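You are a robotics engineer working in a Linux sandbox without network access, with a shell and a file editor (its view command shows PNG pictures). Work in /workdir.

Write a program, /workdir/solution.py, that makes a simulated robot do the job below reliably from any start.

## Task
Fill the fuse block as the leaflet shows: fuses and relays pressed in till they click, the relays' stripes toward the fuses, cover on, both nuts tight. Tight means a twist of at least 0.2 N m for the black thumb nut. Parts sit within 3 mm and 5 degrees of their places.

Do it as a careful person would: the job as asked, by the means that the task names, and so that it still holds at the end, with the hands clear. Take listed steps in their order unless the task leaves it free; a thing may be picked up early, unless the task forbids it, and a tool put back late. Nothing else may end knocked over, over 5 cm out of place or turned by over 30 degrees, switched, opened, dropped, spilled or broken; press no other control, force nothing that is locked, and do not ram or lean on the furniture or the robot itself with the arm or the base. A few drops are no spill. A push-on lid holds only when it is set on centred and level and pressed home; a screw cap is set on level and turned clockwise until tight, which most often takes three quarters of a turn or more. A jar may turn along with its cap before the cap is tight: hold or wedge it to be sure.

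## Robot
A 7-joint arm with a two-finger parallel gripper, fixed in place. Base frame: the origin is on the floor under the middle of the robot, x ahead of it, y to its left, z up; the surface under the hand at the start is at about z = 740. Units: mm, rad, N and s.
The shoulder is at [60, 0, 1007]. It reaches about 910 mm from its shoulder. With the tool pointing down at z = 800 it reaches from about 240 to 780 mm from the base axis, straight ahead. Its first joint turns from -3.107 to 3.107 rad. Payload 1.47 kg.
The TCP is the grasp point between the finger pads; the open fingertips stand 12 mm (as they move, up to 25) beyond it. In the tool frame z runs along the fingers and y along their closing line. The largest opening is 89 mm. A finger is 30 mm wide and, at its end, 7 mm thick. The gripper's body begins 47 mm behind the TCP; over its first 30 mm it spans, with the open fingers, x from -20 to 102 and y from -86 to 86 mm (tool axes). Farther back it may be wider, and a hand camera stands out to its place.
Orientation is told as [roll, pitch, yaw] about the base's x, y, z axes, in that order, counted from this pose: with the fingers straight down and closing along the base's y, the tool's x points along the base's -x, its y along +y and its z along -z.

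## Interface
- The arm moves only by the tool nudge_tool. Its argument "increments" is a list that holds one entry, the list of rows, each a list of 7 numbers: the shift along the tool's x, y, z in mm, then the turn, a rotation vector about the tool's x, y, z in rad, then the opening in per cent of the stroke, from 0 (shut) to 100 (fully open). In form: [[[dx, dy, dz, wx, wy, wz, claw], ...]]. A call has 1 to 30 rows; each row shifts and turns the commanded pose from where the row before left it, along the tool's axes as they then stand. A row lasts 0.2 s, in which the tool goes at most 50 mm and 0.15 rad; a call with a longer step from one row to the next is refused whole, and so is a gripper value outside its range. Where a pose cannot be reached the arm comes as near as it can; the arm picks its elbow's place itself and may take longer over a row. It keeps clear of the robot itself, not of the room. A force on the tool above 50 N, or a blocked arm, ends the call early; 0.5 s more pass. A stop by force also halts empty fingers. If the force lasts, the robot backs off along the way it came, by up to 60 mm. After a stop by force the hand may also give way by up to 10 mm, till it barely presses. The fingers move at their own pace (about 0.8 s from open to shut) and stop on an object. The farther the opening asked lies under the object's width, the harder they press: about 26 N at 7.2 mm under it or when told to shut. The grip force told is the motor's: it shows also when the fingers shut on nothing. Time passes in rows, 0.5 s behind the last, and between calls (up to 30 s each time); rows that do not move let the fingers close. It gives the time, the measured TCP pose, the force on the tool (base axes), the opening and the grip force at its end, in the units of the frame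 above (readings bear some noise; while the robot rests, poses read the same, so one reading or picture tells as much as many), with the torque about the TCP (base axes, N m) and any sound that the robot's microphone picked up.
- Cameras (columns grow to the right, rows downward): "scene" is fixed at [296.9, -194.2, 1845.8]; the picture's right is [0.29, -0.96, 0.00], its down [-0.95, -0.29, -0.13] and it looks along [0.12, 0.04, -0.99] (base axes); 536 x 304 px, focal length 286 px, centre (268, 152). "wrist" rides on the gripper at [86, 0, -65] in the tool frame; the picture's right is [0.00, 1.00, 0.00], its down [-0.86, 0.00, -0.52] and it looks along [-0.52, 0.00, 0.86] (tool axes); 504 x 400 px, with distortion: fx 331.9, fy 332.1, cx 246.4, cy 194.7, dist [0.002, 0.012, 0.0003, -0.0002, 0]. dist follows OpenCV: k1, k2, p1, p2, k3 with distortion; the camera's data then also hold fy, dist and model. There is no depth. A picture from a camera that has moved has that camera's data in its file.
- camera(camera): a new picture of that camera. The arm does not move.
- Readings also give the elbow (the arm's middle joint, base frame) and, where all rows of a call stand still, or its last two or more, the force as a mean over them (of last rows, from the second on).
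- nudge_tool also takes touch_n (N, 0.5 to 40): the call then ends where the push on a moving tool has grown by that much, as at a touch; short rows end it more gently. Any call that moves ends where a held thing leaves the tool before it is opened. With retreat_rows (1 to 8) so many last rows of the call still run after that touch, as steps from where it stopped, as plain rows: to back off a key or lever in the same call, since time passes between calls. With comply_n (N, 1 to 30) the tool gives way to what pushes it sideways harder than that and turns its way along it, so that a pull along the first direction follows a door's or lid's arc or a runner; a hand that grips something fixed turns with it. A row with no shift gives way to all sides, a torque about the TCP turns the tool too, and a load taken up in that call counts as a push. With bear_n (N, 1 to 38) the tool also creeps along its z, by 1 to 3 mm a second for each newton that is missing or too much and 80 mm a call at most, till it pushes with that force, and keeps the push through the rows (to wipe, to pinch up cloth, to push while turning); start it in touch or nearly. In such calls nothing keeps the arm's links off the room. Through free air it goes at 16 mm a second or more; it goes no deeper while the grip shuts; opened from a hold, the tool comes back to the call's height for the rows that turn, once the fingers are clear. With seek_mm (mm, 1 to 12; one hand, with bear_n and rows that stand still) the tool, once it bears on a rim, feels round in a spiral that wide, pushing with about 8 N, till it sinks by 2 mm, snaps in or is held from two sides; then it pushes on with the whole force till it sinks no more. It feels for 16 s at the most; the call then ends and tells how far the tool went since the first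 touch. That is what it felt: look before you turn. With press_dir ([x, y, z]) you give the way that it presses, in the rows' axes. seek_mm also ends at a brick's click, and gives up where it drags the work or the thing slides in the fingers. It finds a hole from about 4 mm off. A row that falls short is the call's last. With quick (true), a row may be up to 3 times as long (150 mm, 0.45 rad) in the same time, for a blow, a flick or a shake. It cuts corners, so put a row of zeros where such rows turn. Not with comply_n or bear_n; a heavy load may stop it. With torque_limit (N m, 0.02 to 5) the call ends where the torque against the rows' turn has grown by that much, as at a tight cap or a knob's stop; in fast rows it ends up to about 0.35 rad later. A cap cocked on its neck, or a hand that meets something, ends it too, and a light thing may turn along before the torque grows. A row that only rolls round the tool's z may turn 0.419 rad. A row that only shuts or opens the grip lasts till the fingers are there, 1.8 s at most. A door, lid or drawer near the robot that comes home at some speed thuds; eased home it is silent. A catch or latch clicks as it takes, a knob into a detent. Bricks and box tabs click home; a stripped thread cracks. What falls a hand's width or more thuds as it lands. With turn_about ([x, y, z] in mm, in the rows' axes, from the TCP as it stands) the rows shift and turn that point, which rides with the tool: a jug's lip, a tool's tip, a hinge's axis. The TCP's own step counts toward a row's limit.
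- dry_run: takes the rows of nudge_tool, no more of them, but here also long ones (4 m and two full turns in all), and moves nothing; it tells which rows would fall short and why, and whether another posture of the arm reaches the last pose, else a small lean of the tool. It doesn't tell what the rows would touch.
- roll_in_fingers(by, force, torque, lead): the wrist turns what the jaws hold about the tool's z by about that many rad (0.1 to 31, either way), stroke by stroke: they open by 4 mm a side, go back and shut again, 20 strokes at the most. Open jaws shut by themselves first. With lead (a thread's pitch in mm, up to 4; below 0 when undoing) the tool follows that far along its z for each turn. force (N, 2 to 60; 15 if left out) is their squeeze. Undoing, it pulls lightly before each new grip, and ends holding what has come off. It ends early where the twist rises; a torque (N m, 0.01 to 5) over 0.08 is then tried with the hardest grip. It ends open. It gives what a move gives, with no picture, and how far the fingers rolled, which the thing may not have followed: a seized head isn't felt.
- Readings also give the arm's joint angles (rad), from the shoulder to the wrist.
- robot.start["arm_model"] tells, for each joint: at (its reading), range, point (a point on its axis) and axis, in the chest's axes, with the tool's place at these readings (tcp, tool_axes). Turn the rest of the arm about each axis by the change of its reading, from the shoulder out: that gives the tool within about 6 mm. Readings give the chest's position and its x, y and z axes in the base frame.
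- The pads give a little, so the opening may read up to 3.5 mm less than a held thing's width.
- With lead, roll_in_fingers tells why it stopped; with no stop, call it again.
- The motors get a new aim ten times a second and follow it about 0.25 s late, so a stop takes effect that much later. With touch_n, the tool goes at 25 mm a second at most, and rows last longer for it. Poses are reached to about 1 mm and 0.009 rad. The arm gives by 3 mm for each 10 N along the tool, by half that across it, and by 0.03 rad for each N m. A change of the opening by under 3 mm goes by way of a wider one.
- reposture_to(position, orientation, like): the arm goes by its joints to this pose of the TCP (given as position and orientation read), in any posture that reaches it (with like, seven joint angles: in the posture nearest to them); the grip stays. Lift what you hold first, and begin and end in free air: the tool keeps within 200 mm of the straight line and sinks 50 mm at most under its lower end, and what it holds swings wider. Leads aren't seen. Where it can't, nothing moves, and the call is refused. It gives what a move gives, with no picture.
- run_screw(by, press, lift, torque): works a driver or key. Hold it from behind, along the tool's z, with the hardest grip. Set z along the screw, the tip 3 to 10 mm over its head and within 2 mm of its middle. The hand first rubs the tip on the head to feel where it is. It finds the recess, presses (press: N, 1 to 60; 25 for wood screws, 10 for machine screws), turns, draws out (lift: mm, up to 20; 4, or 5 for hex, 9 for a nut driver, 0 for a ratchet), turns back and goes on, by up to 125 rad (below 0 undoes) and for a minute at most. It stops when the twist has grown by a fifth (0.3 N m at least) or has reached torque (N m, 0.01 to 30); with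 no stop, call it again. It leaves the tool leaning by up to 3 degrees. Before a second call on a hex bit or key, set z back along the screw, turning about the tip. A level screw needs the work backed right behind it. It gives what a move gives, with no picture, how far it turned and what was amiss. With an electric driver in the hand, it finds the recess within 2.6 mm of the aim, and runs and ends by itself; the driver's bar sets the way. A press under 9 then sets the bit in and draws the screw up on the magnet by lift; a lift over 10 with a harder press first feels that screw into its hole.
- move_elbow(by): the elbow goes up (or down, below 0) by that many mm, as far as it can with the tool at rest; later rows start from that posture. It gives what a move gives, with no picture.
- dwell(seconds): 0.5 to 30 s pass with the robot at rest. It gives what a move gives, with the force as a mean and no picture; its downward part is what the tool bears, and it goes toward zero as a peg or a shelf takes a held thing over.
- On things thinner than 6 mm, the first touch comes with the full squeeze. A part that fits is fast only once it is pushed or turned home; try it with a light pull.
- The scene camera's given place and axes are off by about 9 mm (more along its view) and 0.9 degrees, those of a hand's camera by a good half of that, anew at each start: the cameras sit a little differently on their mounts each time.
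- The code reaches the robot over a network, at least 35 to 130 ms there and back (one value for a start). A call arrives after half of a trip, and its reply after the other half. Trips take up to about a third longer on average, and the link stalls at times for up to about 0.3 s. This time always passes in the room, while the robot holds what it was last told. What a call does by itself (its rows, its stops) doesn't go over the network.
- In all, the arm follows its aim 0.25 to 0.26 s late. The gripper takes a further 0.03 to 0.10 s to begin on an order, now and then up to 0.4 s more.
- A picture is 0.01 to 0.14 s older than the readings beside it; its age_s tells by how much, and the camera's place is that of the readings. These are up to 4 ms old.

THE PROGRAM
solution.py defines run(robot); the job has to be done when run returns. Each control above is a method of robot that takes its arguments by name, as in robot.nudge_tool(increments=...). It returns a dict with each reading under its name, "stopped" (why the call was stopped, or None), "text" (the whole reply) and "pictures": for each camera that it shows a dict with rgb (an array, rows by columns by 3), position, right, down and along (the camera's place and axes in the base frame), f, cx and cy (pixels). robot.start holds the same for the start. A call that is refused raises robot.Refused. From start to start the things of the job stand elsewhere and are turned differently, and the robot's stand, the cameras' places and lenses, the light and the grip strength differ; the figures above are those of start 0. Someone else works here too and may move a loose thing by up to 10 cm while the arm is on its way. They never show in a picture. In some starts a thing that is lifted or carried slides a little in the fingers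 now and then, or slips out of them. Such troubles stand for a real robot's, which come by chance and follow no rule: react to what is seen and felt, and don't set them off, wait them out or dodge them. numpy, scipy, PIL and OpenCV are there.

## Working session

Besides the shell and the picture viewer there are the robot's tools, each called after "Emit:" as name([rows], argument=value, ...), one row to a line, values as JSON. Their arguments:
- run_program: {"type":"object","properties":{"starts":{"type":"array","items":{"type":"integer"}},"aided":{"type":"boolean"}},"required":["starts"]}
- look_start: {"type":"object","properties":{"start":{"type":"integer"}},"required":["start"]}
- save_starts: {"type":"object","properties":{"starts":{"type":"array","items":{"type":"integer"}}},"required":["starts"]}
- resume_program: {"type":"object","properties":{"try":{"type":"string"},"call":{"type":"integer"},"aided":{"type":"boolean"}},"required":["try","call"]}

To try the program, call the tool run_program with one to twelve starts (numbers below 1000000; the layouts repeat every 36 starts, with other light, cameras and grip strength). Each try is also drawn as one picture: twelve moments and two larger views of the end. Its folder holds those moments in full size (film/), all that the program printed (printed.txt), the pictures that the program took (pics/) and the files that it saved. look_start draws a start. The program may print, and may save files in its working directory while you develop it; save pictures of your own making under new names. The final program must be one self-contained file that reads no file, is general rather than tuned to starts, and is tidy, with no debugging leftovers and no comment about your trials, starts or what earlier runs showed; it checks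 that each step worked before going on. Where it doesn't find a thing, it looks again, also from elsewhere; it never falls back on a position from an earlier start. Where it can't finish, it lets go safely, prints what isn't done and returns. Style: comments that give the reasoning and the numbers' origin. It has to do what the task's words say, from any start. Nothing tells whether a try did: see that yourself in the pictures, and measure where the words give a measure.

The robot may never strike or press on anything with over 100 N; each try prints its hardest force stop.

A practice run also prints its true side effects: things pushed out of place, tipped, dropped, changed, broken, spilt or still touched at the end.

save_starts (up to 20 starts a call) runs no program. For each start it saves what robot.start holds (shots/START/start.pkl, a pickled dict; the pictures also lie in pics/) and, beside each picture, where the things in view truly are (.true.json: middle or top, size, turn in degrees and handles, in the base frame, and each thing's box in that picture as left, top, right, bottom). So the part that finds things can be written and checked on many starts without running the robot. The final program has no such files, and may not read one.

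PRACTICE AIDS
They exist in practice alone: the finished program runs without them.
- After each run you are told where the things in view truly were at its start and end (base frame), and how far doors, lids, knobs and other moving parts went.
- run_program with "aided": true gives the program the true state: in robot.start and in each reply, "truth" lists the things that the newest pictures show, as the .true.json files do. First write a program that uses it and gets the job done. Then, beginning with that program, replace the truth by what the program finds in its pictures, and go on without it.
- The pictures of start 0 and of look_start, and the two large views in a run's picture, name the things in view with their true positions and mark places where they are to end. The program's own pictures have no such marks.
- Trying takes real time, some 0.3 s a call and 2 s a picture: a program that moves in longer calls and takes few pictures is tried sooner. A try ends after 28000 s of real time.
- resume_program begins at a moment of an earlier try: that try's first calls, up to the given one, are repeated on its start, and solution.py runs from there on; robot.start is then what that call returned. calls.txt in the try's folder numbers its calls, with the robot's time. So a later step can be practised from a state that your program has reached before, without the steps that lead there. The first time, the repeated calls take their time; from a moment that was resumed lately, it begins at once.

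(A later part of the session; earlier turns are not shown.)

```bash
cd /workdir; cat src/10_base.py src/20_hand.py src/30_shapes.py
```

```text
import collections
import contextlib
import functools
import itertools

import cv2
import numpy as np
from scipy.ndimage import distance_transform_edt, gaussian_filter, maximum_filter
from scipy.optimize import least_squares
from scipy.spatial.transform import Rotation

# ---------------------------------------------------------------- geometry

EX, EY, EZ = np.eye(3)
TOOL_DOWN = np.diag([-1.0, 1.0, -1.0])  # the tool's axes at orientation [0, 0, 0]


def rot(vector):
    return Rotation.from_rotvec(np.asarray(vector, float)).as_matrix()


def rotvec(matrix):
    return Rotation.from_matrix(matrix).as_rotvec()


def unit(v):
    return v / np.maximum(np.linalg.norm(v, axis=-1, keepdims=True), 1e-9)


def heading(angle):
    return np.array([np.cos(angle), np.sin(angle), 0.0])


def bearing(v):
    return np.arctan2(v[1], v[0])


def turn_between(a, b):
    return rot(unit(np.cross(a, b)) * np.arccos(np.clip(a @ b, -1, 1)))


class Pose:
    """A place p and axes R; `a @ b` chains poses, `a(points)` carries points."""

    def __init__(self, p=(0, 0, 0), R=None):
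        self.p = np.array(p, float)
        self.R = np.eye(3) if R is None else np.array(R, float)

    def __call__(self, points):
        return np.asarray(points, float) @ self.R.T + self.p

    def __matmul__(self, other):
        return Pose(self(other.p), self.R @ other.R)

    def inv(self):
        return Pose(-self.p @ self.R, self.R.T)

    def shifted(self, by):
        return Pose(self.p + by, self.R)

    def nudged(self, step):
        """Shifted by step[:3] and turned about its own origin by step[3:] (outer axes)."""
        return Pose(self.p + step[:3], rot(step[3:]) @ self.R)

    def angle_to(self, other):
        return np.linalg.norm(rotvec(self.R.T @ other.R))


def flat(x, y, z, yaw):
    return Pose((x, y, z), rot(EZ * yaw))


class Boxes:
    """A set of boxes, each with its middle, half sizes and axes."""

    def __init__(self, middles=(), halves=(), axes=None):
        self.c = np.array(middles, float).reshape(-1, 3)
        self.h = np.array(halves, float).reshape(-1, 3)
        self.R = np.tile(np.eye(3), (len(self.c), 1, 1)) if axes is None else axes

    @staticmethod
    def spanning(*spans):
        """Boxes from rows of (x0, x1, y0, y1, z0, z1)."""
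        s = np.array(spans, float).reshape(-1, 3, 2)
        return Boxes(s.mean(2), np.abs(s[..., 1] - s[..., 0]) / 2)

    def __add__(self, other):
        return Boxes(np.r_[self.c, other.c], np.r_[self.h, other.h], np.r_[self.R, other.R])

    def __getitem__(self, which):
        return Boxes(self.c[which], self.h[which], self.R[which].reshape(-1, 3, 3))

    def __len__(self):
        return len(self.c)

    def at(self, pose):
        return Boxes(pose(self.c), self.h, pose.R @ self.R)

    def grown(self, by):
        return Boxes(self.c, np.maximum(self.h + by, 0.01), self.R)

    def near(self, point, reach):
        return self[self.distances(np.array([point]))[:, 0] < reach]

    def distances(self, points):
        """Signed distances, one row for each box."""
        d = np.abs((points[None] - self.c[:, None]) @ self.R) - self.h[:, None]
        return np.linalg.norm(np.maximum(d, 0), axis=2) + np.minimum(d.max(2), 0)

    def distance(self, points):
        """Signed distance of each point to the nearest box."""
        flat_points = points.reshape(-1, 3)
        best = np.full(len(flat_points), 1e3)
        for k in range(len(self)):
            best = np.minimum(best, self[[k]].distances(flat_points)[0])
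        return best.reshape(points.shape[:-1])

    def passage(self, k, eye, rays):
        """At how many times its length each ray from the eye enters and leaves box k."""
        origin, rays = (eye - self.c[k]) @ self.R[k], rays @ self.R[k] + 1e-9
        a, b = (-self.h[k] - origin) / rays, (self.h[k] - origin) / rays
        return np.minimum(a, b).max(-1), np.maximum(a, b).min(-1)

    def hide(self, points, eye):
        """Which points have a box between them and the eye."""
        hidden = np.zeros(points.shape[:-1], bool)
        for k in range(len(self)):
            enter, leave = self.passage(k, eye, points - eye)
            hidden |= (enter < leave) & (enter < 1) & (leave > 0)
        return hidden

    def corners(self):
        signs = np.array(list(itertools.product((-1, 1), repeat=3)))
        return self.c[:, None] + (signs * self.h[:, None]) @ self.R.transpose(0, 2, 1)

    def skin(self, spacing):
        """Points all over the boxes' faces."""
        out = [np.zeros((0, 3))]
        for c, h, R in zip(self.c, self.h, self.R):
            ticks = [np.linspace(-1, 1, int(np.ceil(2 * s / spacing)) + 1) for s in h]
            grid = np.stack(np.meshgrid(*ticks), -1).reshape(-1, 3)
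            out.append(c + (grid[np.abs(grid).max(1) > 0.999] * h) @ R.T)
        return np.concatenate(out)


class Relief:
    """The height of the topmost box over each cell of a patch. What stays above
    it can also be lifted straight up, so one test covers a pose and the way to it."""

    def __init__(self, boxes, floor, middle, reach, cell):
        self.low, self.cell = np.float32(middle[:2]) - np.float32(reach), cell
        size = int(2 * reach / cell) + 1
        self.z = np.full((size, size), floor, np.float32)
        spans = (boxes.corners()[..., :2] - self.low) / cell
        for c, h, R, span in zip(boxes.c, boxes.h, boxes.R, spans):
            i0, j0 = np.clip(np.floor(span.min(0)), 0, size).astype(int)
            i1, j1 = np.clip(np.ceil(span.max(0)) + 1, 0, size).astype(int)
            x, y = np.ogrid[i0:i1, j0:j1]
            x, y = x * cell + self.low[0] - c[0], y * cell + self.low[1] - c[1]
            enter, leave = -np.inf, np.inf
            for k in range(3):  # where the plumb line through a cell enters and leaves each slab
                offset, rise = x * R[0, k] + y * R[1, k], R[2, k] + 1e-9
                enter = np.maximum(enter, -offset / rise - h[k] / abs(rise))
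                leave = np.minimum(leave, -offset / rise + h[k] / abs(rise))
            patch = self.z[i0:i1, j0:j1]
            patch[:] = np.maximum(patch, np.where(enter <= leave, leave + c[2], floor))

    def under(self, points):
        cells = np.clip(np.rint((points[..., :2] - self.low) / self.cell), 0, len(self.z) - 1).astype(np.int32)
        return self.z[cells[..., 0], cells[..., 1]]

    def rise(self, points, p, R):
        """For each of many poses (p, R), how far it has to go up for all the points that it carries to be above."""
        carried = points.astype(np.float32) @ R.transpose(0, 2, 1).astype(np.float32) + p[:, None].astype(np.float32)
        return np.maximum((self.under(carried) - carried[..., 2]).max(1), 0)

    def clears(self, points, p, R):
        return self.rise(points, p, R) == 0


def stacked(poses):
    return np.array([a.p for a in poses]).reshape(-1, 3), np.array([a.R for a in poses]).reshape(-1, 3, 3)


# ---------------------------------------------------------------- the hand and the arm

STROKE = 89.0
CAMERA_ALONG = unit(np.array([-0.52, 0.0, 0.86]))
CAMERA = Pose((86, 0, -65), np.transpose([EY, np.cross(CAMERA_ALONG, EY), CAMERA_ALONG]))


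def tip_length(gap):
    """How far the fingertips stand beyond the TCP: they swing on 55 mm links
    (the curve fits touches on the table at gaps of 0, 30, 50 and 89 mm)."""
    return np.sqrt(55.0 ** 2 - (gap / 2 - 8.7) ** 2) - 30.55


def finger_boxes(gap):
    """Both fingers in the tool frame: blade, rib on its back, link."""
    g, t = gap / 2, tip_length(gap)
    spans = []
    for s in (1, -1):
        spans += [(-15, 15, s * g, s * (g + 7), t - 43, t),
                  (-9, 9, s * (g + 7), s * (g + 12), t - 43, t - 10),
                  (-17, 17, s * g, s * (g + 22), t - 60, t - 40)]
    return Boxes.spanning(*spans)


def body_boxes(gap):
    """The rest of the hand, as the scene camera shows it from the side and the front."""
    links = 62 + gap * 0.3
    body = Boxes.spanning((-16, 16, -links, links, -92, tip_length(gap) - 58),
                          (-27, 27, -55, 55, -80, -46),
                          (-39, 39, -53, 53, -160, -80),
                          (-61, -30, -18, 18, -124, -84),
                          (-46, 46, -56, 56, -200, -155))
    camera = Boxes([(97, 0, -86), (60, 0, -112)], [(15, 15, 14), (36, 7, 7)],
                   np.array([rot(EY * -0.545)] * 2))
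    return body + camera


@functools.cache
def hand_points(gap, spacing):
    return (finger_boxes(gap) + body_boxes(gap)).skin(spacing)


class Kinematics:
    """The arm's chain from robot.start, for many postures at once."""

    def __init__(self, start):
        model = start["arm_model"]
        chest = Pose(start["chest position"], np.transpose(start["chest axes"]))
        self.at = np.array(model["at"])
        self.low, self.high = np.transpose(model["range"])
        self.points = chest(model["point"])
        self.axes = unit(np.array(model["axis"]) @ chest.R.T)
        self.tool = chest @ Pose(model["tcp"], np.transpose(model["tool_axes"]))
        self.shoulder = self.points[0]

    def forward(self, q):
        """Tool places and axes, and the joints' places and axes."""
        R, t = np.tile(np.eye(3), (len(q), 1, 1)), np.zeros((len(q), 3))
        points, axes = [], []
        for j in range(7):
            points.append(R @ self.points[j] + t)
            axes.append(R @ self.axes[j])
            K = np.cross(np.eye(3), self.axes[j])
            a = (q[:, j] - self.at[j])[:, None, None]
            R = R @ (np.eye(3) + np.sin(a) * K + (1 - np.cos(a)) * (K @ K))
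            t = points[-1] - R @ self.points[j]
        return R @ self.tool.p + t, R @ self.tool.R, np.stack(points, 1), np.stack(axes, 1)

    def refine(self, poses, q, rounds=12, righting=0):
        """Damped least squares from postures q; in the first rounds the spare freedom may right the elbow.
        Returns the postures and what they miss by (mm, with 300 mm to the radian)."""
        p, R = stacked(poses)
        q = np.array(q, float)
        for k in range(rounds):
            tool_p, tool_R, points, axes = self.forward(q)
            miss = np.c_[(p - tool_p) / 300, rotvec(R @ tool_R.transpose(0, 2, 1))]
            Jt = np.concatenate([np.cross(axes, tool_p[:, None] - points) / 300, axes], 2)
            J = Jt.transpose(0, 2, 1)
            drift = np.zeros(q.shape + (1,))
            if k < righting:
                drift[:, 2, 0] = -0.3 * q[:, 2]
            step = drift + Jt @ np.linalg.solve(J @ Jt + 1e-3 * np.eye(6), miss[..., None] - J @ drift)
            step = step[..., 0] / np.maximum(1, np.abs(step).max(1) / 0.5)
            q = np.clip(q + step, self.low + 0.1, self.high - 0.1)
        return q, 300 * np.linalg.norm(miss, axis=1)

    def solve(self, poses):
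        """For each pose a posture and its awkwardness (infinite if out of reach)."""
        seeds = []
        for pose in poses:
            swing = bearing(pose.p - 200 * pose.R[:, 2] - self.shoulder)
            roll = np.angle(np.exp(1j * (swing - bearing(pose.R[:, 0]))))
            seeds += [(swing, 0.3, 0, 1.6, 0, 1.2, np.clip(roll, -2.7, 2.7))]
            side = np.sign(pose.R[:, 2] @ heading(swing + np.pi / 2))
            seeds += [(swing, 0.3, 0, 1.8, 1.2 * side, 0.9, np.clip(roll - side, -2.7, 2.7))]
        q, miss = self.refine([pose for pose in poses for _ in range(2)], seeds, 30, 22)
        cost = np.where(miss < 0.7, self.awkwardness(q), np.inf).reshape(-1, 2)
        best = cost.argmin(1)
        rows = np.arange(len(poses))
        return q.reshape(-1, 2, 7)[rows, best], cost[rows, best]

    def pose(self, q):
        p, R, _, _ = self.forward(q[None])
        return Pose(p[0], R[0])

    @staticmethod
    def awkwardness(q):
        """Grows near a joint's end, a stretched elbow (joint 4 at 0) or a straight
        wrist (joint 6 at 0): there the arm swings its elbow or falls short."""
        a = np.abs(q)
        return (0.1 * a[:, 6] + 0.1 * a[:, 4] + 0.5 * a[:, 2] + 3 * np.maximum(a[:, 6] - 2.5, 0)
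                + 2 * np.maximum(a[:, 4] - 2.0, 0) + 2 * np.maximum(0.5 - q[:, 3], 0)
                + 2 * np.maximum(q[:, 3] - 2.7, 0) + 3 * np.maximum(0.45 - a[:, 5], 0) + 0.3 * (q[:, 5] < 0))

    def link_clearance(self, q, obstacles):
        """Room round the wrist, the forearm and the elbow, taken as balls."""
        tool_p, tool_R, joints, _ = self.forward(q)
        elbow, wrist, back = joints[:, 3], joints[:, 5], -tool_R[:, :, 2]
        balls = [(tool_p + 225 * back, 52), (wrist, 72), (elbow, 75)]
        balls += [(wrist + f * (elbow - wrist), 62) for f in (0.25, 0.5, 0.75)]
        return np.min([obstacles.distance(c) - r for c, r in balls], 0)


class Trouble(Exception):
    """A step did not go as planned; the caller looks again and retries."""


class Arm:
    """Moves the tool by absolute poses and keeps the latest readings."""

    def __init__(self, robot):
        self.robot = robot
        self.kin = Kinematics(robot.start)
        self.opening = STROKE
        self.sounds = ""
        self.note(robot.start)
        self.aim = self.pose

    def note(self, reply):
        self.reply = reply
        self.pose = Pose(reply["position"],
                         Rotation.from_euler("xyz", reply["orientation"]).as_matrix() @ TOOL_DOWN)
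        self.q = np.array(reply["joint angles"])
        self.gap = reply["finger_gap"]
        self.force = np.array(reply.get("mean force", reply["wrist_force"]))
        self.sounds += str(reply.get("heard") or "")
        self.cut_short = bool(reply["stopped"]) or "out of reach" in reply["text"]
        if "left the tool" in str(reply["stopped"]):
            self.aim = self.pose
            raise Trouble("it slipped out of the fingers")

    def move(self, *poses, pace=40.0, rest=1, **options):
        """Straight lines through the poses at `pace` mm a row, then `rest` still rows.
        Tells whether the tool got there."""
        claw = float(np.clip(100 * self.opening / STROKE, 0, 100))
        rows = []
        for pose in poses:
            shift, turn = pose.p - self.aim.p, rotvec(self.aim.R.T @ pose.R)
            n = int(max(1, np.ceil(np.linalg.norm(shift) / pace), np.ceil(np.linalg.norm(turn) / 0.12)))
            rows += [[*(shift @ self.aim.R @ rot(turn * k / n) / n).tolist(), *(turn / n).tolist(), claw]
                     for k in range(n)]
            self.aim = pose
        rows += [[0.0] * 6 + [claw]] * rest
        for k in range(0, len(rows), 30):
            self.note(self.robot.nudge_tool(increments=[rows[k:k + 30]], **options))
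            if self.cut_short:
                break
        if self.cut_short or "bear_n" in options:
            self.aim = self.pose
        return not self.cut_short

    def settle(self, pose, within=0.4, tries=6):
        """Goes to a pose in free air and works off the miss: the joints move in
        steps of about 1 mm at the tool, so each small correction lands anew."""
        arrived = self.move(pose, pace=20)
        for _ in range(tries):
            miss = self.pose.p - pose.p
            if not arrived or np.linalg.norm(miss * (1, 1, 0.5)) < within:
                break
            turn = rotvec(self.pose.R @ pose.R.T)
            self.aim = pose.nudged(0.7 * np.r_[miss, turn * (np.linalg.norm(turn) > 0.006)])
            arrived = self.move(pose)
        return arrived

    def touch(self, direction, distance, force=3.0, pace=2.0):
        """Creeps along a direction till something pushes back; tells whether it did."""
        return not self.move(self.aim.shifted(distance * direction), pace=pace, rest=0, touch_n=force)

    def fingers(self, opening):
        self.opening = opening
        self.move(rest=2)

    def swing(self, q, halvings=3):
        """Goes to a posture by the joints. A leg for which the robot finds no way often goes in halves."""
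        pose = self.kin.pose(q)
        angles = Rotation.from_matrix(pose.R @ TOOL_DOWN).as_euler("xyz")
        try:
            self.note(self.robot.reposture_to(position=pose.p.tolist(), orientation=angles.tolist(), like=q.tolist()))
            self.aim = self.pose if self.cut_short else pose
        except self.robot.Refused:
            if halvings:
                self.swing((self.q + q) / 2, halvings - 1)
                self.swing(q, halvings - 1)
            else:
                self.move(pose)
        if self.cut_short:
            raise Trouble("the arm was held up on its way")


# ---------------------------------------------------------------- the things (sizes measured in rectified pictures)

def grid(xs, ys, zs):
    return np.stack(np.meshgrid(xs, ys, zs, indexing="ij"), -1).reshape(-1, 3).astype(float)


def circle(radius, centre, count):
    return np.array([centre + radius * heading(2 * np.pi * k / count) for k in range(count)])


class Shape:
    """A loose thing: a body about the origin, to grip it by, and `others`, the rest of it.
    marks: points that tell which way round it is, as (tone, points, weight).
    rings: circular edges about z, as (centre, radius, 1 or -1 for the way it faces, whether it is an outer rim)."""

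    def __init__(self, name, half, rounding, others, marks=(), rings=()):
        self.name, self.half, self.rounding, self.marks, self.rings = name, np.array(half), rounding, marks, rings
        self.turned = rounding is None  # a cylinder about z
        self.body = Boxes([(0, 0, 0)], [half])
        self.boxes = self.body + others
        self.corners = self.boxes.corners().reshape(-1, 3)
        self.skin = (self.body if name == "cover" else self.boxes).skin(1.05)  # the cover is taken by its handle
        self.foot = -self.corners[:, 2].min()  # from the body's middle down to what it stands on
        # Points just under the body's skin show its paint from every side.
        inner = self.half - 1.0
        self.core = (np.r_[circle(inner[0], inner[2] * EZ, 16), circle(inner[0], -inner[2] * EZ, 16)] if self.turned
                     else Boxes([(0, 0, 0)], [inner]).skin(0.9 * inner.max()))

    def outline(self, eye):
        """Points on the edges seen from `eye`, their tangents, outward directions and weights."""
        rows = [] if self.turned else box_outline(self.half, self.rounding, eye)
        for centre, radius, face, rim in self.rings:
            rows += [np.r_[centre + radius * out, np.cross(EZ, out), out, 1.0]
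                     for out in circle(1, np.zeros(3), 12 + int(radius))
                     if face * (eye - centre)[2] > 0 or rim and out @ unit(eye - centre - radius * out) > 0.1]
        rows = np.array(rows).reshape(-1, 10)
        return rows[:, :3], rows[:, 3:6], rows[:, 6:9], rows[:, 9]


def box_outline(half, rounding, eye):
    """Rows for Shape.outline. An edge between two faces in view is fainter than the silhouette."""
    rows = []
    for axis, su, sv in itertools.product(range(3), (-1, 1), (-1, 1)):
        tangent, nu, nv = np.roll(np.eye(3), -axis, 0) * [[1], [su], [sv]]
        core = (nu + nv) * (half - rounding)
        sight = unit((eye - core) * (1 - tangent))
        most, least = max(sight @ nu, sight @ nv), min(sight @ nu, sight @ nv)
        if most < 0 or 0 < least < 0.05:
            continue
        outward = np.cross(tangent, sight) if least <= 0 else unit(nu + nv)
        outward = outward * np.sign(outward @ (nu + nv))
        rows += [np.r_[core + rounding * outward + t * tangent, tangent, outward, 1.0 if least <= 0 else 0.5]
                 for t in np.linspace(-1, 1, int(half[axis] / 1.5) + 1) * (half[axis] - 1.8)]
    return rows


# Fuses and relays have their legs along -z; a relay's stripe lies toward -x.
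FUSE = Shape("fuse", (14.55, 4.4, 11.0), 0.1,
             Boxes.spanning((4.1, 12.25, -0.5, 0.5, -22.6, -11), (-12.25, -4.1, -0.5, 0.5, -22.6, -11)),
             [("metal", grid((-10, -6.3, 6.3, 10), [0], (-20.5, -17, -13.5)), 0.4)])
RELAY = Shape("relay", (14, 14, 14.2), 0.9,
              Boxes.spanning((8.2, 9.8, -3.15, 3.15, -26.6, -14), (-11.2, -4.9, -0.8, 0.8, -26.6, -14),
                             (-3.15, 3.15, 7.6, 9.2, -26.6, -14), (-3.15, 3.15, -9.2, -7.6, -26.6, -14)),
              [("metal", np.r_[grid((9, -8), [0], (-23.5, -20.5)), grid([0], (-8.4, 8.4), (-23.5, -20.5))], 0.25),
               ("orange", grid((-11.3, -9.1), (-9, -3, 3, 9), [14.3]), 0.5)])
NUT = Shape("nut", (12.8, 12.8, 5), None, Boxes.spanning((-7, 7, -7, 7, -10, -5)),
            rings=[(5 * EZ, 12.5, 1, True), (5 * EZ, 3.2, 1, False), (-5 * EZ, 12.6, -1, True),
                   (-10 * EZ, 7, -1, False), (-10 * EZ, 3.2, -1, False)])
EYELETS = np.array([(96, 0, -8.5), (-96, 0, -8.5)])
COVER = Shape("cover", (25, 7, 9), 1.0, Boxes.spanning((-110, 110, -52, 52, -37, -8.5)),
              [("brass", np.concatenate([circle(6, centre, 8) for centre in EYELETS]), 1.0)],
              [(centre, radius, 1, False) for centre in EYELETS for radius in (3.5, 8.5)])


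class Thing:
    def __init__(self, shape, paint, pose):
        self.shape, self.paint, self.pose = shape, paint, pose
        self.fitted = False  # whether it is in its place on the block
        self.grade = 0.0  # the share of its edges that the pictures confirmed

    def __str__(self):
        return f"{self.paint} {self.shape.name}"

    @property
    def kind(self):
        return self.shape, self.paint

    @property
    def boxes(self):
        return self.shape.boxes.at(self.pose)


class Fixture:
    """Something screwed to the bench, known by the dark openings in its top face.
    Its origin is the middle of that face, with x toward the relays' row."""

    def __init__(self, height, half, openings, boxes):
        self.height, self.half, self.boxes = height, half, boxes
        self.openings = np.array(openings, float)  # rows of x, y, width, length, darkness
        self.holes = Boxes([(x, y, 0) for x, y, *_ in openings], [(w / 2, l / 2, 1) for _, _, w, l, _ in openings])

    def template(self, cell):
        x, y = np.meshgrid(*[np.arange(-(h // cell), h // cell + 1) * cell for h in self.half], indexing="ij")
        template = np.zeros(x.shape)
        for cx, cy, width, length, darkness in self.openings:
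            template -= (darkness * np.clip((width / 2 - abs(x - cx)) / cell + 0.5, 0, 1)
                         * np.clip((length / 2 - abs(y - cy)) / cell + 0.5, 0, 1))
        return gaussian_filter(template, 0.6)

    def rims(self):
        """Points on the openings' rims, their tangents and the directions into the openings."""
        out = []
        for cx, cy, width, length, _ in self.openings:
            for along, across, long, wide in ((EX, EY, width, length), (EY, EX, length, width)):
                ticks = np.linspace(-1, 1, int(long / 6) + 1) * (long / 2 - 2) if long > 6 else [0]
                out += [np.r_[np.array([cx, cy, 0]) + t * along + s * wide / 2 * across, along, -s * across]
                        for t in ticks for s in (-1, 1)]
        return np.split(np.array(out), 3, axis=1)


# The leaflet: K1 to K4 and F1 to F8.
RELAY_PAINTS = ("black", "blue", "black", "white")
FUSE_PAINTS = ("green", "yellow", "red", "orange", "blue", "yellow", "orange", "green")
KIT = collections.Counter([(RELAY, paint) for paint in RELAY_PAINTS] + [(FUSE, paint) for paint in FUSE_PAINTS]
                          + [(COVER, "grey"), (NUT, "black"), (NUT, "black")])

RELAY_POCKETS = [(27.0, 63.0 - 42 * k) for k in range(4)]  # K1 to K4
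FUSE_POCKETS = [(-27.0, 70.0 - 20 * k) for k in range(8)]  # F1 to F8
STUDS = [(0.0, 96.0), (0.0, -96.0)]
HOLDER_SLOTS = [(-32.35, 84.0 - 24 * k) for k in range(8)]

BLOCK = Fixture(42, (52, 110),
                [(x, y, 29, 29, 0.5) for x, y in RELAY_POCKETS] + [(x, y, 30, 9.8, 1) for x, y in FUSE_POCKETS],
                Boxes.spanning((-52, 52, -110, 110, -42, 0), (-62, 62, -134, 134, -42, -34),
                               (-25, 25, -130, 130, -42, -20.5), *[(-6, 6, y - 6, y + 6, 0, 25) for _, y in STUDS],
                               *[(-3, 3, y - 3, y + 3, 0, 36) for _, y in STUDS]))
HOLDER = Fixture(16, (60, 105),
                 [(x + side, y, 10.6, 3.6, 1) for x, y in HOLDER_SLOTS for side in (-8.4, 8.4)]
                 + [(32.7 + x, 72.0 - 48 * k + y, *size, 1) for k in range(4) for x, y, size in
                    ((9, 0, (3.6, 8.9)), (-8, 0, (8.9, 3.6)), (0, 8.4, (8.9, 3.6)), (0, -8.4, (8.9, 3.6)))],
                 Boxes.spanning((-60, 60, -105, 105, -16, 0)))
```

```bash
cd /workdir; cat src/60_move.py src/70_plan.py
```

```text
# ---------------------------------------------------------------- moving about and looking

class Bench:
    """What is known to stand where."""

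    def __init__(self, shoulder):
        self.table = 740.0  # from the robot's description; calibrate() corrects it
        self.mount = Pose()
        self.fixtures, self.things, self.palette = {}, [], None
        self.bare = np.zeros((0, 3))  # places with nothing but mat round them
        self.shoulder = shoulder
        x, y, z = shoulder
        self.column = Boxes.spanning((x - 65, x + 65, y - 65, y + 65, 0, z + 60))
        # Until the leaflet is found, anything as tall as it may stand anywhere.
        self.furniture = Boxes.spanning((-2000, 2000, -2000, 2000, 0, self.table + 270))

    def away(self, points):
        return np.linalg.norm((points - self.shoulder)[..., :2], axis=-1)

    def loose(self, kind, fitted=False):
        return [thing for thing in self.things if thing.kind == kind and (fitted or not thing.fitted)]

    def cells(self, middle, reach, heights, spacing=4.0):
        """A grid over a rectangle of the table that is square with the block."""
        ticks = [np.arange(-r, r + 1, spacing) for r in reach]
        frame = Pose([*middle[:2], self.table], self.fixtures[BLOCK].R)
        return frame(grid(*ticks, heights)).reshape(len(ticks[0]), len(ticks[1]), -1, 3)

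    def fixed(self):
        return sum((fixture.boxes.at(pose) for fixture, pose in self.fixtures.items()), Boxes())

    def solid(self):
        return sum((thing.boxes for thing in self.things if thing.fitted), self.fixed())

    def obstacles(self, without=None):
        boxes = self.column + self.furniture + self.fixed()
        for thing in self.things:
            if thing is not without:
                boxes = boxes + thing.boxes
        return boxes

    def airspace(self, margin):
        """The floor for travel. A loose thing may have been moved anywhere: the tallest is 46 mm high."""
        return Relief(self.obstacles().grown(margin), self.table + 46 + margin / 2, self.shoulder, 1100, 4)


class Pilot:
    """Takes the hand through free air, and to places to look from."""

    MARGIN = 12  # mm; the arm's model is good to 6
    LIFTS = (0, 20, 45, 75, 110, 160, 220)

    def __init__(self, arm, bench):
        self.arm, self.bench, self.kin = arm, bench, arm.kin

    def links_clear(self, q, column=True):
        floor = Boxes.spanning((-2000, 2000, -2000, 2000, 0, self.bench.table))
        return self.kin.link_clearance(q, self.bench.obstacles()[0 if column else 1:] + floor) > 5

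    def perch(self, q):
        """An easy posture, drawn in and high, on the bearing of q."""
        return np.array([bearing(self.kin.pose(q).p - self.kin.shoulder), -0.4, 0, 1.9, 0, 1.4, np.clip(q[6], -2.5, 2.5)])

    def follow(self, route):
        """Short legs keep the robot's own path close to the one that was checked."""
        for a, b in zip(route, route[1:]):
            legs = int(np.max(np.abs(b - a) / (1.0, 0.8, 1.0, 0.8, 1.3, 1.0, 2.2))) + 1
            for q in np.linspace(a, b, legs + 1)[1:]:
                self.arm.swing(q)

    def go(self, target, load=Boxes(), posture=None):
        """Straight up, across by the joints and straight down, no higher than need be,
        so that a part that slips out falls only a little. load: in the tool frame."""
        arm, kin = self.arm, self.kin
        relief = self.bench.airspace(self.MARGIN)
        points = np.concatenate([hand_points(round(arm.gap), 14), load.skin(10)])
        if posture is None:
            posture = kin.solve([target])[0][0]

        def above(pose, q):
            postures, miss = kin.refine([pose.shifted(h * EZ) for h in self.LIFTS], [q] * len(self.LIFTS))
            free = relief.clears(points, *kin.forward(postures)[:2])
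            return [(h, q) for h, q, ok in zip(self.LIFTS, postures, free & (miss < 1)) if ok]

        def passable(route, column):
            q = np.concatenate([np.linspace(a, b, int(np.abs(b - a).max() / 0.06) + 2) for a, b in zip(route, route[1:])])
            return relief.clears(points, *kin.forward(q)[:2]).all() and self.links_clear(q, column).all()

        ends = sorted(itertools.product(above(arm.pose, arm.q), above(target, posture)),
                      key=lambda pair: max(pair[0][0], pair[1][0]) + 0.3 * (pair[0][0] + pair[1][0]))
        routes = [(up, down, [a, b]) for (up, a), (down, b) in ends]
        routes += [(up, down, [a, self.perch(a), self.perch(b), b]) for (up, a), (down, b) in ends[::-1][:6]]
        # If no route leaves room round the robot's own column, the robot is left to see to that.
        for column, (up, down, route) in itertools.product((True, False), routes):
            if passable(route, column):
                break
        else:
            raise Trouble("no free way there")
        if up:
            arm.move(arm.pose.shifted(up * EZ), rest=0)
        self.follow(route)
        if down and not arm.move(target, pace=25, rest=0):
            raise Trouble("the hand was held up on its way down")

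    def retreat(self):
        """To the perch. From a posture with joints at their ends no route can be worked out:
        then the hand first goes as high as it will."""
        arm, perch = self.arm, self.perch(self.arm.q)
        try:
            self.go(self.kin.pose(perch), posture=perch)
        except Trouble:
            arm.move(arm.pose.shifted(150 * EZ), pace=25, rest=0)
            self.follow([arm.q, perch])

    def headroom(self, pose, gaps, load=Boxes()):
        """How far above a pose the hand is over all that may stand there."""
        points = np.concatenate([hand_points(round(gap), 14) for gap in gaps] + [load.skin(10)])
        return self.bench.airspace(self.MARGIN).rise(points, *stacked([pose]))[0] + 2

    def hover(self, pose, load=Boxes(), posture=None):
        self.go(pose.shifted(max(self.headroom(pose, [self.arm.gap], load), 20) * EZ), load, posture)

    def rise(self):
        arm = self.arm
        arm.move(arm.pose.shifted(min(self.headroom(arm.pose, [arm.gap, STROKE]), 120) * EZ), pace=25, rest=0)

    def picture(self, in_hand=False):
        """in_hand: for use in the tool frame."""
        self.arm.move(rest=2)  # the picture is older than the readings: stand still for it
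        picture = self.arm.robot.camera(camera="wrist")["pictures"]["wrist"]
        frame = self.arm.pose.inv() if in_hand else Pose()
        return View(picture, frame, self.arm.pose, self.arm.gap, self.bench.mount)

    def look(self, point, distance, slant, earlier=(), spin=0.0):
        """A picture with `point` in its middle, from about `slant` off the vertical and from
        another side than the earlier ones; `spin` also asks for another turn of the camera."""
        outward = bearing(point - self.kin.shoulder)
        cameras, costs = [], []
        for lean, count in ((0, 1), (0.3, 6), (0.55, 8), (0.8, 8)):
            for side, turn in itertools.product(np.arange(count) * 2 * np.pi / count, np.arange(-3, 4) * 0.7):
                along = -np.cos(lean) * EZ + np.sin(lean) * heading(outward + side)
                right = unit(np.cross(along, heading(outward + turn)))
                cameras.append(Pose(point - distance * along, np.transpose([right, np.cross(along, right), along])))
                costs.append(4 * abs(lean - slant) + 0.3 * abs(turn))
        tools = [camera @ CAMERA.inv() for camera in cameras]
        relief = self.bench.airspace(self.MARGIN + 2)
        free = np.flatnonzero(relief.clears(hand_points(round(self.arm.gap), 14), *stacked(tools)))
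        if not len(free):
            raise Trouble("nowhere to look from")
        q, cost = self.kin.solve([tools[k] for k in free])
        cost += np.where(self.links_clear(q), 0, np.inf) + 0.25 * np.abs(q - self.arm.q).max(1)
        near = point + np.array([(10, 0, 0), (-10, 0, 0), (0, 10, 0), (0, -10, 0)])
        screens = self.bench.obstacles()
        screens = screens[screens.distances(point[None])[:, 0] > 4]
        for row, k in enumerate(free):
            cost[row] += costs[k] + 3 * screens.near(point, 150).hide(near, cameras[k].p).mean()
            for view in earlier:
                apart = np.linalg.norm(unit(view.eye - point) + cameras[k].R[:, 2])
                cost[row] += 3 * np.exp(-(apart / 0.5) ** 2) + spin * np.exp(-view.camera.angle_to(cameras[k]) ** 2)
        for row in np.argsort(cost)[:4]:
            if np.isfinite(cost[row]):
                try:
                    self.go(tools[free[row]], posture=q[row])
                    return self.picture()
                except Trouble:
                    continue
        raise Trouble("nowhere to look from")


# ---------------------------------------------------------------- planning a move

PLAY = 3.5  # mm between each finger and a thing before it is taken
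RELEASE = 2.5  # and after it is let go: a 7 mm finger has 11 mm between two fuses
ENTRY = 30  # mm, a relay's height: so far the fingers go in along the faces of a thing that lies aslant


@functools.cache
def swept_hand(width, opening):
    """Points on all that the hand fills while it shuts from an opening onto a width and a little past it,
    so that no neighbour is pinched too; with 0.8 mm to spare at the fingers and 5 at the body, whose size is less certain."""
    g, tip = opening / 2, max(tip_length(width), tip_length(opening))
    blades = Boxes.spanning(*[(-15, 15, s * (width / 2 - 1), s * (g + 7), tip - 43, tip) for s in (1, -1)])
    backs = finger_boxes(opening)[[1, 2, 4, 5]]
    return np.concatenate([blades.grown(0.8).skin(3.6), backs.grown(0.8).skin(7), body_boxes(opening).grown(5).skin(15)])


def contacts(shape, pose, across):
    """The two patches of a thing that pads closing along `across` come to bear on."""
    skin = pose(shape.skin)
    along = skin @ across
    return skin[along < along.min() + 0.7], skin[along > along.max() - 0.7]


class Grips:
    """The ways to take a thing with the fingers closing along `across`. A `firm` grip is on two
    faces of its body; one on corners or legs leaves in doubt how it sits in the fingers."""

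    LEANS = np.radians([0, 12, 25, 38, 45, 52, 58])

    def __init__(self, thing, across, firm, play, ground, planner):
        self.thing, self.across, self.firm, self.ground = thing, across, firm, ground
        self.pose = thing.pose @ flat(0, 0, 0, bearing(across @ thing.pose.R)) if thing.shape.turned else thing.pose
        self.sides = contacts(thing.shape, self.pose, across)
        self.middle = (self.sides[0].mean(0) + self.sides[1].mean(0)) / 2
        self.width = (self.sides[1] @ across).max() - (self.sides[0] @ across).min()
        self.opening = self.width + 2 * play
        self.hand = swept_hand(round(self.width), round(self.opening))
        self.hand_after = swept_hand(round(self.width), round(self.width + 2 * RELEASE))
        self.up = unit(EZ - across[2] * across)
        down = max(np.r_[self.pose.R.T, -self.pose.R.T], key=lambda v: -v @ self.up)
        down, sideways = unit(down - (down @ across) * across), np.cross(across, self.up)
        rows = []
        for lean, flip, side in itertools.product(np.r_[self.LEANS, -self.LEANS[1:]], (1, -1),
                                                  (0, -6, 6) if thing.shape.turned else range(-18, 19, 3 + 3 * firm)):
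            y, z = flip * across, rot(lean * across) @ down
            # The fingertips start 6 mm past the thing's middle; what is in their way lifts them.
            rows.append((Pose(self.middle + side * sideways + (6 - tip_length(self.width)) * z,
                              np.transpose([np.cross(y, z), y, z])),
                         abs(side) / 30 + 0.3 * abs(lean) + 0.3 * (abs(lean) > 0.95) + (play < PLAY)))
        p, R = stacked([row[0] for row in rows])
        p, cost = self.lifted(p, R), np.array([row[1] for row in rows])
        some = (self.area(p, R) > 5) & ground.clears(self.hand, p + ENTRY * self.up, R)
        q, awkward = planner.reach(p[some], R[some])
        self.p, self.R, self.q, self.cost = (a[np.isfinite(awkward)] for a in (p[some], R[some], q, cost[some] + awkward))

    def lifted(self, p, R):
        for _ in range(1 if self.up[2] > 0.999 else 3):
            p = p + np.outer(self.ground.rise(self.hand, p, R), self.up) / self.up[2]
        return p

    def area(self, p, R):
        """About how many mm² the worse pad bears on."""
        def under_pad(points):
            x, _, z = np.moveaxis((points - p[:, None]) @ R, -1, 0)
            return ((np.abs(x) < 15) & (z < tip_length(self.width)) & (z > tip_length(self.width) - 35)).sum(1)

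        return np.minimum(*map(under_pad, self.sides))

    def toward(self, goal, ground, least, lean):
        """The better grips that also leave room for the hand, leaning `lean` at most, with the thing at a goal."""
        carry = goal @ self.pose.inv()
        rows = np.flatnonzero((carry.R @ self.R)[:, 2, 2] < -np.cos(lean))
        p, R = self.p[rows], self.R[rows]
        p = self.lifted(p + np.outer(ground.rise(self.hand_after, carry(p), carry.R @ R), carry.R[2]), R)
        area = self.area(p, R)
        cost = np.where(area < least, np.inf, self.cost[rows] + 60 / (area + 8))
        best = [k for k in np.argsort(cost)[:6] if np.isfinite(cost[k])]
        free = ground.rise(self.hand_after, carry(p[best]), carry.R @ R[best]) < 0.4
        return [Move(self, Pose(p[k], R[k]), self.q[rows[k]], goal, cost[k]) for k, ok in zip(best, free) if ok]


class Move:
    """One pick and place. held: the thing's pose in the tool frame; goal: where it is to go."""

    def __init__(self, grips, tool, posture, goal, cost):
        self.grips, self.tool, self.posture, self.goal, self.cost = grips, tool, posture, goal, cost
        self.thing, self.held = grips.thing, tool.inv() @ grips.pose
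        self.purpose = self.end_posture = None

    @property
    def end(self):
        return self.goal @ self.held.inv()


# A push with the shut fingers: they come down at `tool`, behind the thing or for a `drag` on top of it,
# and go `length` along `way`.
Shove = collections.namedtuple("Shove", "thing tool posture way length drag")


class Planner:
    """A part goes into its place only when it is held from above. One that lies on its side is first
    stood up: taken with the hand leaning one way and set down with it leaning the other, a relay on
    its pins, a fuse in the holder. Where it lies badly for that, it is first moved to a bare spot,
    and where it cannot be gripped at all, it is pushed into the open."""

    def __init__(self, pilot, bench):
        self.pilot, self.bench, self.kin = pilot, bench, pilot.kin
        self.failed = []  # tool poses at which something went wrong
        self.shoved = []  # and those from which a push has been tried

    def reach(self, p, R):
        """Postures for tool poses, and their awkwardness. The arm must also reach them from above."""
        if not len(p):
            return np.zeros((0, 7)), np.zeros(0)
        q, awkward = self.kin.solve([Pose(*pose) for pose in zip(p, R)])
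        _, miss = self.kin.refine([Pose(*pose) for pose in zip(p + self.pilot.LIFTS[3] * EZ, R)], q)
        return q, np.where(self.pilot.links_clear(q) & (miss < 0.7), awkward, np.inf)

    def failures(self, pose):
        return sum(np.linalg.norm(tool.p - pose.p) < 12 and tool.angle_to(pose) < 0.3 for tool in self.failed + self.shoved)

    def ground(self, point, without, extra=Boxes()):
        return Relief(self.bench.obstacles(without) + extra, self.bench.table, point, 300, 0.8)

    def grips(self, thing, rough, moved=None):
        """moved: the real thing, if `thing` is only where it will be."""
        shape, R = thing.shape, thing.pose.R
        ground = self.ground(thing.pose.p, moved or thing, thing.boxes[1:] if shape is COVER else Boxes())
        if shape.turned:
            ways = [(R @ heading(angle + bearing(R[2])), True) for angle in np.radians(np.arange(0, 180, 22.5))]
        else:
            ways = [(R[:, k], k < 2) for k in ([1] if shape is COVER else range(2 + rough))]
        ways = [(across, firm) for across, firm in ways if abs(across[2]) < 0.6]
        if rough and shape in (FUSE, RELAY):
            for across in map(heading, np.radians(np.arange(0, 180, 7.5))):
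                # Two corners hold if the line between them is well inside the cone of friction.
                near, far = contacts(shape, thing.pose, across)
                if unit(far.mean(0) - near.mean(0)) @ across > 0.975 and np.abs(across @ R).max() < 0.97:
                    ways.append((across, False))
        found = [Grips(thing, *way, play, ground, self) for way in ways for play in (PLAY, 1.6)]
        return [grips for grips in found if len(grips.p)]

    def choose(self, purpose, grips, goals, least, moved=None):
        """The best of the moves to any of the goals, or None."""
        moves, grounds = [], {}
        for goal, way in itertools.product(goals, grips):
            place = tuple(goal.p[:2].round())
            if place not in grounds:
                grounds[place] = self.ground(goal.p, moved or way.thing)
            lean = 1.05 if purpose != "place" else 0.25 if way.thing.shape is FUSE else 0.05
            moves += way.toward(goal, grounds[place], least, lean)
        for move, q, awkward in zip(moves, *self.reach(*stacked([move.end for move in moves]))):
            move.purpose, move.end_posture = purpose, q
            move.cost += awkward + 1.5 * (self.failures(move.tool) + self.failures(move.end))
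            if purpose == "slot":  # it has to be taken out again, best from straight above
                move.cost += max(self.bench.away(move.goal.p) - 640, 0) / 30
            if purpose == "place":
                move.cost += 50 * (1 + move.end.R[2, 2])
        return min((move for move in moves if np.isfinite(move.cost)), key=lambda move: move.cost, default=None)

    def spots(self, thing):
        """Bare places, roomy, in easy reach and near the thing; best first."""
        bench, cells = self.bench, self.bench.bare
        room = bench.obstacles(thing).distance(cells + 10 * EZ)
        cost = (np.maximum(90 - room, 0) / 25 + np.maximum(abs(bench.away(cells) - 490) - 60, 0) / 40
                + np.linalg.norm(cells - thing.pose.p, axis=1) / 400)
        cost[room < np.linalg.norm(thing.shape.corners[:, :2], axis=1).max() + 22] = np.inf
        for _ in range(12):
            if not np.isfinite(cost).any():
                return
            spot = cells[cost.argmin()]
            cost[np.linalg.norm(cells - spot, axis=1) < 50] = np.inf
            yield spot

    def resting(self, shape, spot, R):
        return Pose(spot - EZ * (shape.corners @ R[2]).min(), R)

    def stand_up(self, thing, grips, moved=None):
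        if thing.shape is FUSE:
            holder, others = self.bench.fixtures[HOLDER], self.bench.obstacles(moved or thing)
            # The blades go 9 of their 11.6 mm into the slots before the fingers let go.
            slots = [holder @ flat(x, y, FUSE.foot - 9, turn) for x, y in HOLDER_SLOTS for turn in (0, np.pi)]
            slots = [slot for slot in slots if others.distance(slot(FUSE.corners[1:8:2])).min() > 14]
            return self.choose("slot", grips, slots, 45, moved)
        for spot in self.spots(moved or thing):
            goals = [self.resting(thing.shape, spot, rot(turn * EZ)) for turn in np.arange(8) * np.pi / 4]
            if move := self.choose("table", grips, goals, 110, moved):
                return move

    def shift(self, thing):
        """A move to a bare spot from where the thing can be stood up, if it needs to be."""
        shape, grips = thing.shape, self.grips(thing, rough=True)
        R = levelled(thing.pose.R)[0]
        if R[2, 2] < -0.5:  # from its head to its legs is too far for one move
            R = rot(np.pi / 2 * EX)
        for spot in self.spots(thing) if grips else ():
            # Legs that point away from the robot let the hand lean in from the near side.
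            outward = bearing(spot - self.bench.shoulder) - bearing(-R[:, 2])
            for turn in (0, 0.6, -0.6, 1.2, -1.2, 1.8, -1.8, 3.1):
                goal = self.resting(shape, spot, rot((outward + turn) * EZ) @ R)
                move = self.choose("table", grips, [goal], 6)
                then = Thing(*thing.kind, goal)
                if move and (R[2, 2] > 0.5 or self.stand_up(then, self.grips(then, False, thing), thing)):
                    return move

    def tracks(self, thing):
        """The ways and lengths by which a thing can slide, and their costs: it should end on a bare spot in easy reach."""
        bench, middle = self.bench, thing.pose.p
        skin, others = thing.pose(thing.shape.skin[::7]), bench.obstacles(thing).near(middle, 200)
        for k, length in itertools.product(range(16), (30, 60, 100)):
            way = bench.fixtures[BLOCK].R @ heading(k * np.pi / 8)
            track, end = np.outer(np.arange(0, length + 1, 5), way), middle + length * way
            room = others.distance(skin + track[:, None]).min(1)
            if room.min() > min(room[0], 0) - 1 and bench.away(end) < max(bench.away(middle) - 5, 700):
                yield way, track, (np.linalg.norm(bench.bare - end, axis=1).min() / 20 + length / 100
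                                   + max(bench.away(end) - 700, 0) / 30)

    def shove(self, thing):
        """The best push, or None. Where the fingers cannot get behind the thing, they bear on its top and drag it."""
        bench, hand, middle, skin = self.bench, swept_hand(0, 0), thing.pose.p, thing.pose(thing.shape.skin)
        ground, outward = self.ground(middle, thing), bearing(middle - bench.shoulder)
        top = skin[np.linalg.norm((skin - middle)[:, :2], axis=1) < 7, 2].max()
        leans = [(0, 0), (0.4, 0), (0.75, -0.5), (0.75, 0), (0.75, 0.5), (1.0, 0)]
        shoves, costs = [], []

        def offer(tool, way, track, drag, cost):
            shoves.append(Shove(thing, tool, None, way, np.linalg.norm(track[-1]), drag))
            costs.append(cost + 1.5 * self.failures(tool))

        for (way, track, cost), (lean, side), spin in itertools.product(self.tracks(thing), leans, np.arange(8) * np.pi / 4):
            R = rot(lean * heading(outward + side - np.pi / 2)) @ bench.fixtures[BLOCK].R @ rot(spin * EZ) @ TOOL_DOWN
            points, beside, along = hand @ R.T, np.cross(EZ, way), np.tile(R, (len(track), 1, 1))
            lowest = points[:, 2].min()
            tips = points[points[:, 2] - lowest < top - bench.table]
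            back = ((middle - skin) @ way).max() + (tips @ way).max() + 2
            p = np.r_[middle[:2], bench.table + 0.7 - lowest] - back * way - (tips @ beside).mean() * beside
            rise = ground.rise(hand, p + track, along).max()
            if bench.table + rise < middle[2] - 1:  # the fingers bear on it below its middle
                offer(Pose(p + rise * EZ, R), way, track, False, cost + lean + rise / 8 - np.ptp(tips @ beside) / 40)
            for ahead in (0, 5, 10) if lean == 0 else ():
                p = np.r_[middle[:2], top - tip_length(0) * R[2, 2]] + ahead * way
                if ground.clears(hand, p + track - EZ, along).all():
                    offer(Pose(p, R), way, track, True, cost + 2 + ahead / 10)
        q, awkward = self.reach(*stacked([shove.tool for shove in shoves]))
        costs = costs + awkward + self.reach(*stacked([s.tool.shifted(s.length * s.way) for s in shoves]))[1] / 2
        if np.isfinite(costs).any():
            return shoves[costs.argmin()]._replace(posture=q[costs.argmin()])

    def plan(self, thing, places):
        """The next move on a thing's way to one of its places, or None."""
        grips = self.grips(thing, rough=False)
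        # A relay that is held by less than half of its face tips in the fingers as it feels for its pocket.
        move = self.choose("place", grips, places, 300 if thing.shape is RELAY else 150) or self.stand_up(thing, grips)
        if not move or move.cost > 4:
            move = self.shift(thing) or move
        # A grip on a few mm² may slip; it is risked only where pushing has not helped.
        if not move or move.cost > 4.4 + 0.5 * sum(np.linalg.norm(tool.p - thing.pose.p) < 80 for tool in self.shoved):
            move = self.shove(thing) or move
        return move

    def blocker(self, thing, places):
        """The loose neighbour that has to go before there is a move for a thing, or None."""
        things = self.bench.things
        neighbours = sorted((other for other in things if other is not thing and not other.fitted),
                            key=lambda other: other.boxes.distance(thing.pose.p))[:8]
        try:
            for count, other in enumerate(neighbours, 1):
                self.bench.things = [kept for kept in things if kept not in neighbours[:count]]
                if self.plan(thing, places):
                    return other
        finally:
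            self.bench.things = things


def places_of(shape, number, block):
    """The poses that a thing may have at home. The heights were felt with the fingertips."""
    if shape is RELAY:
        return [block @ Pose((*RELAY_POCKETS[number], 6.1))]
    if shape is FUSE:
        return [block @ flat(*FUSE_POCKETS[number], 2.2, turn) for turn in (0, np.pi)]
    if shape is COVER:
        return [block @ flat(0, 0, 37, turn) for turn in (np.pi / 2, -np.pi / 2)]
    return [block @ flat(*STUDS[number], 38, turn) for turn in np.arange(8) * np.pi / 4]
```

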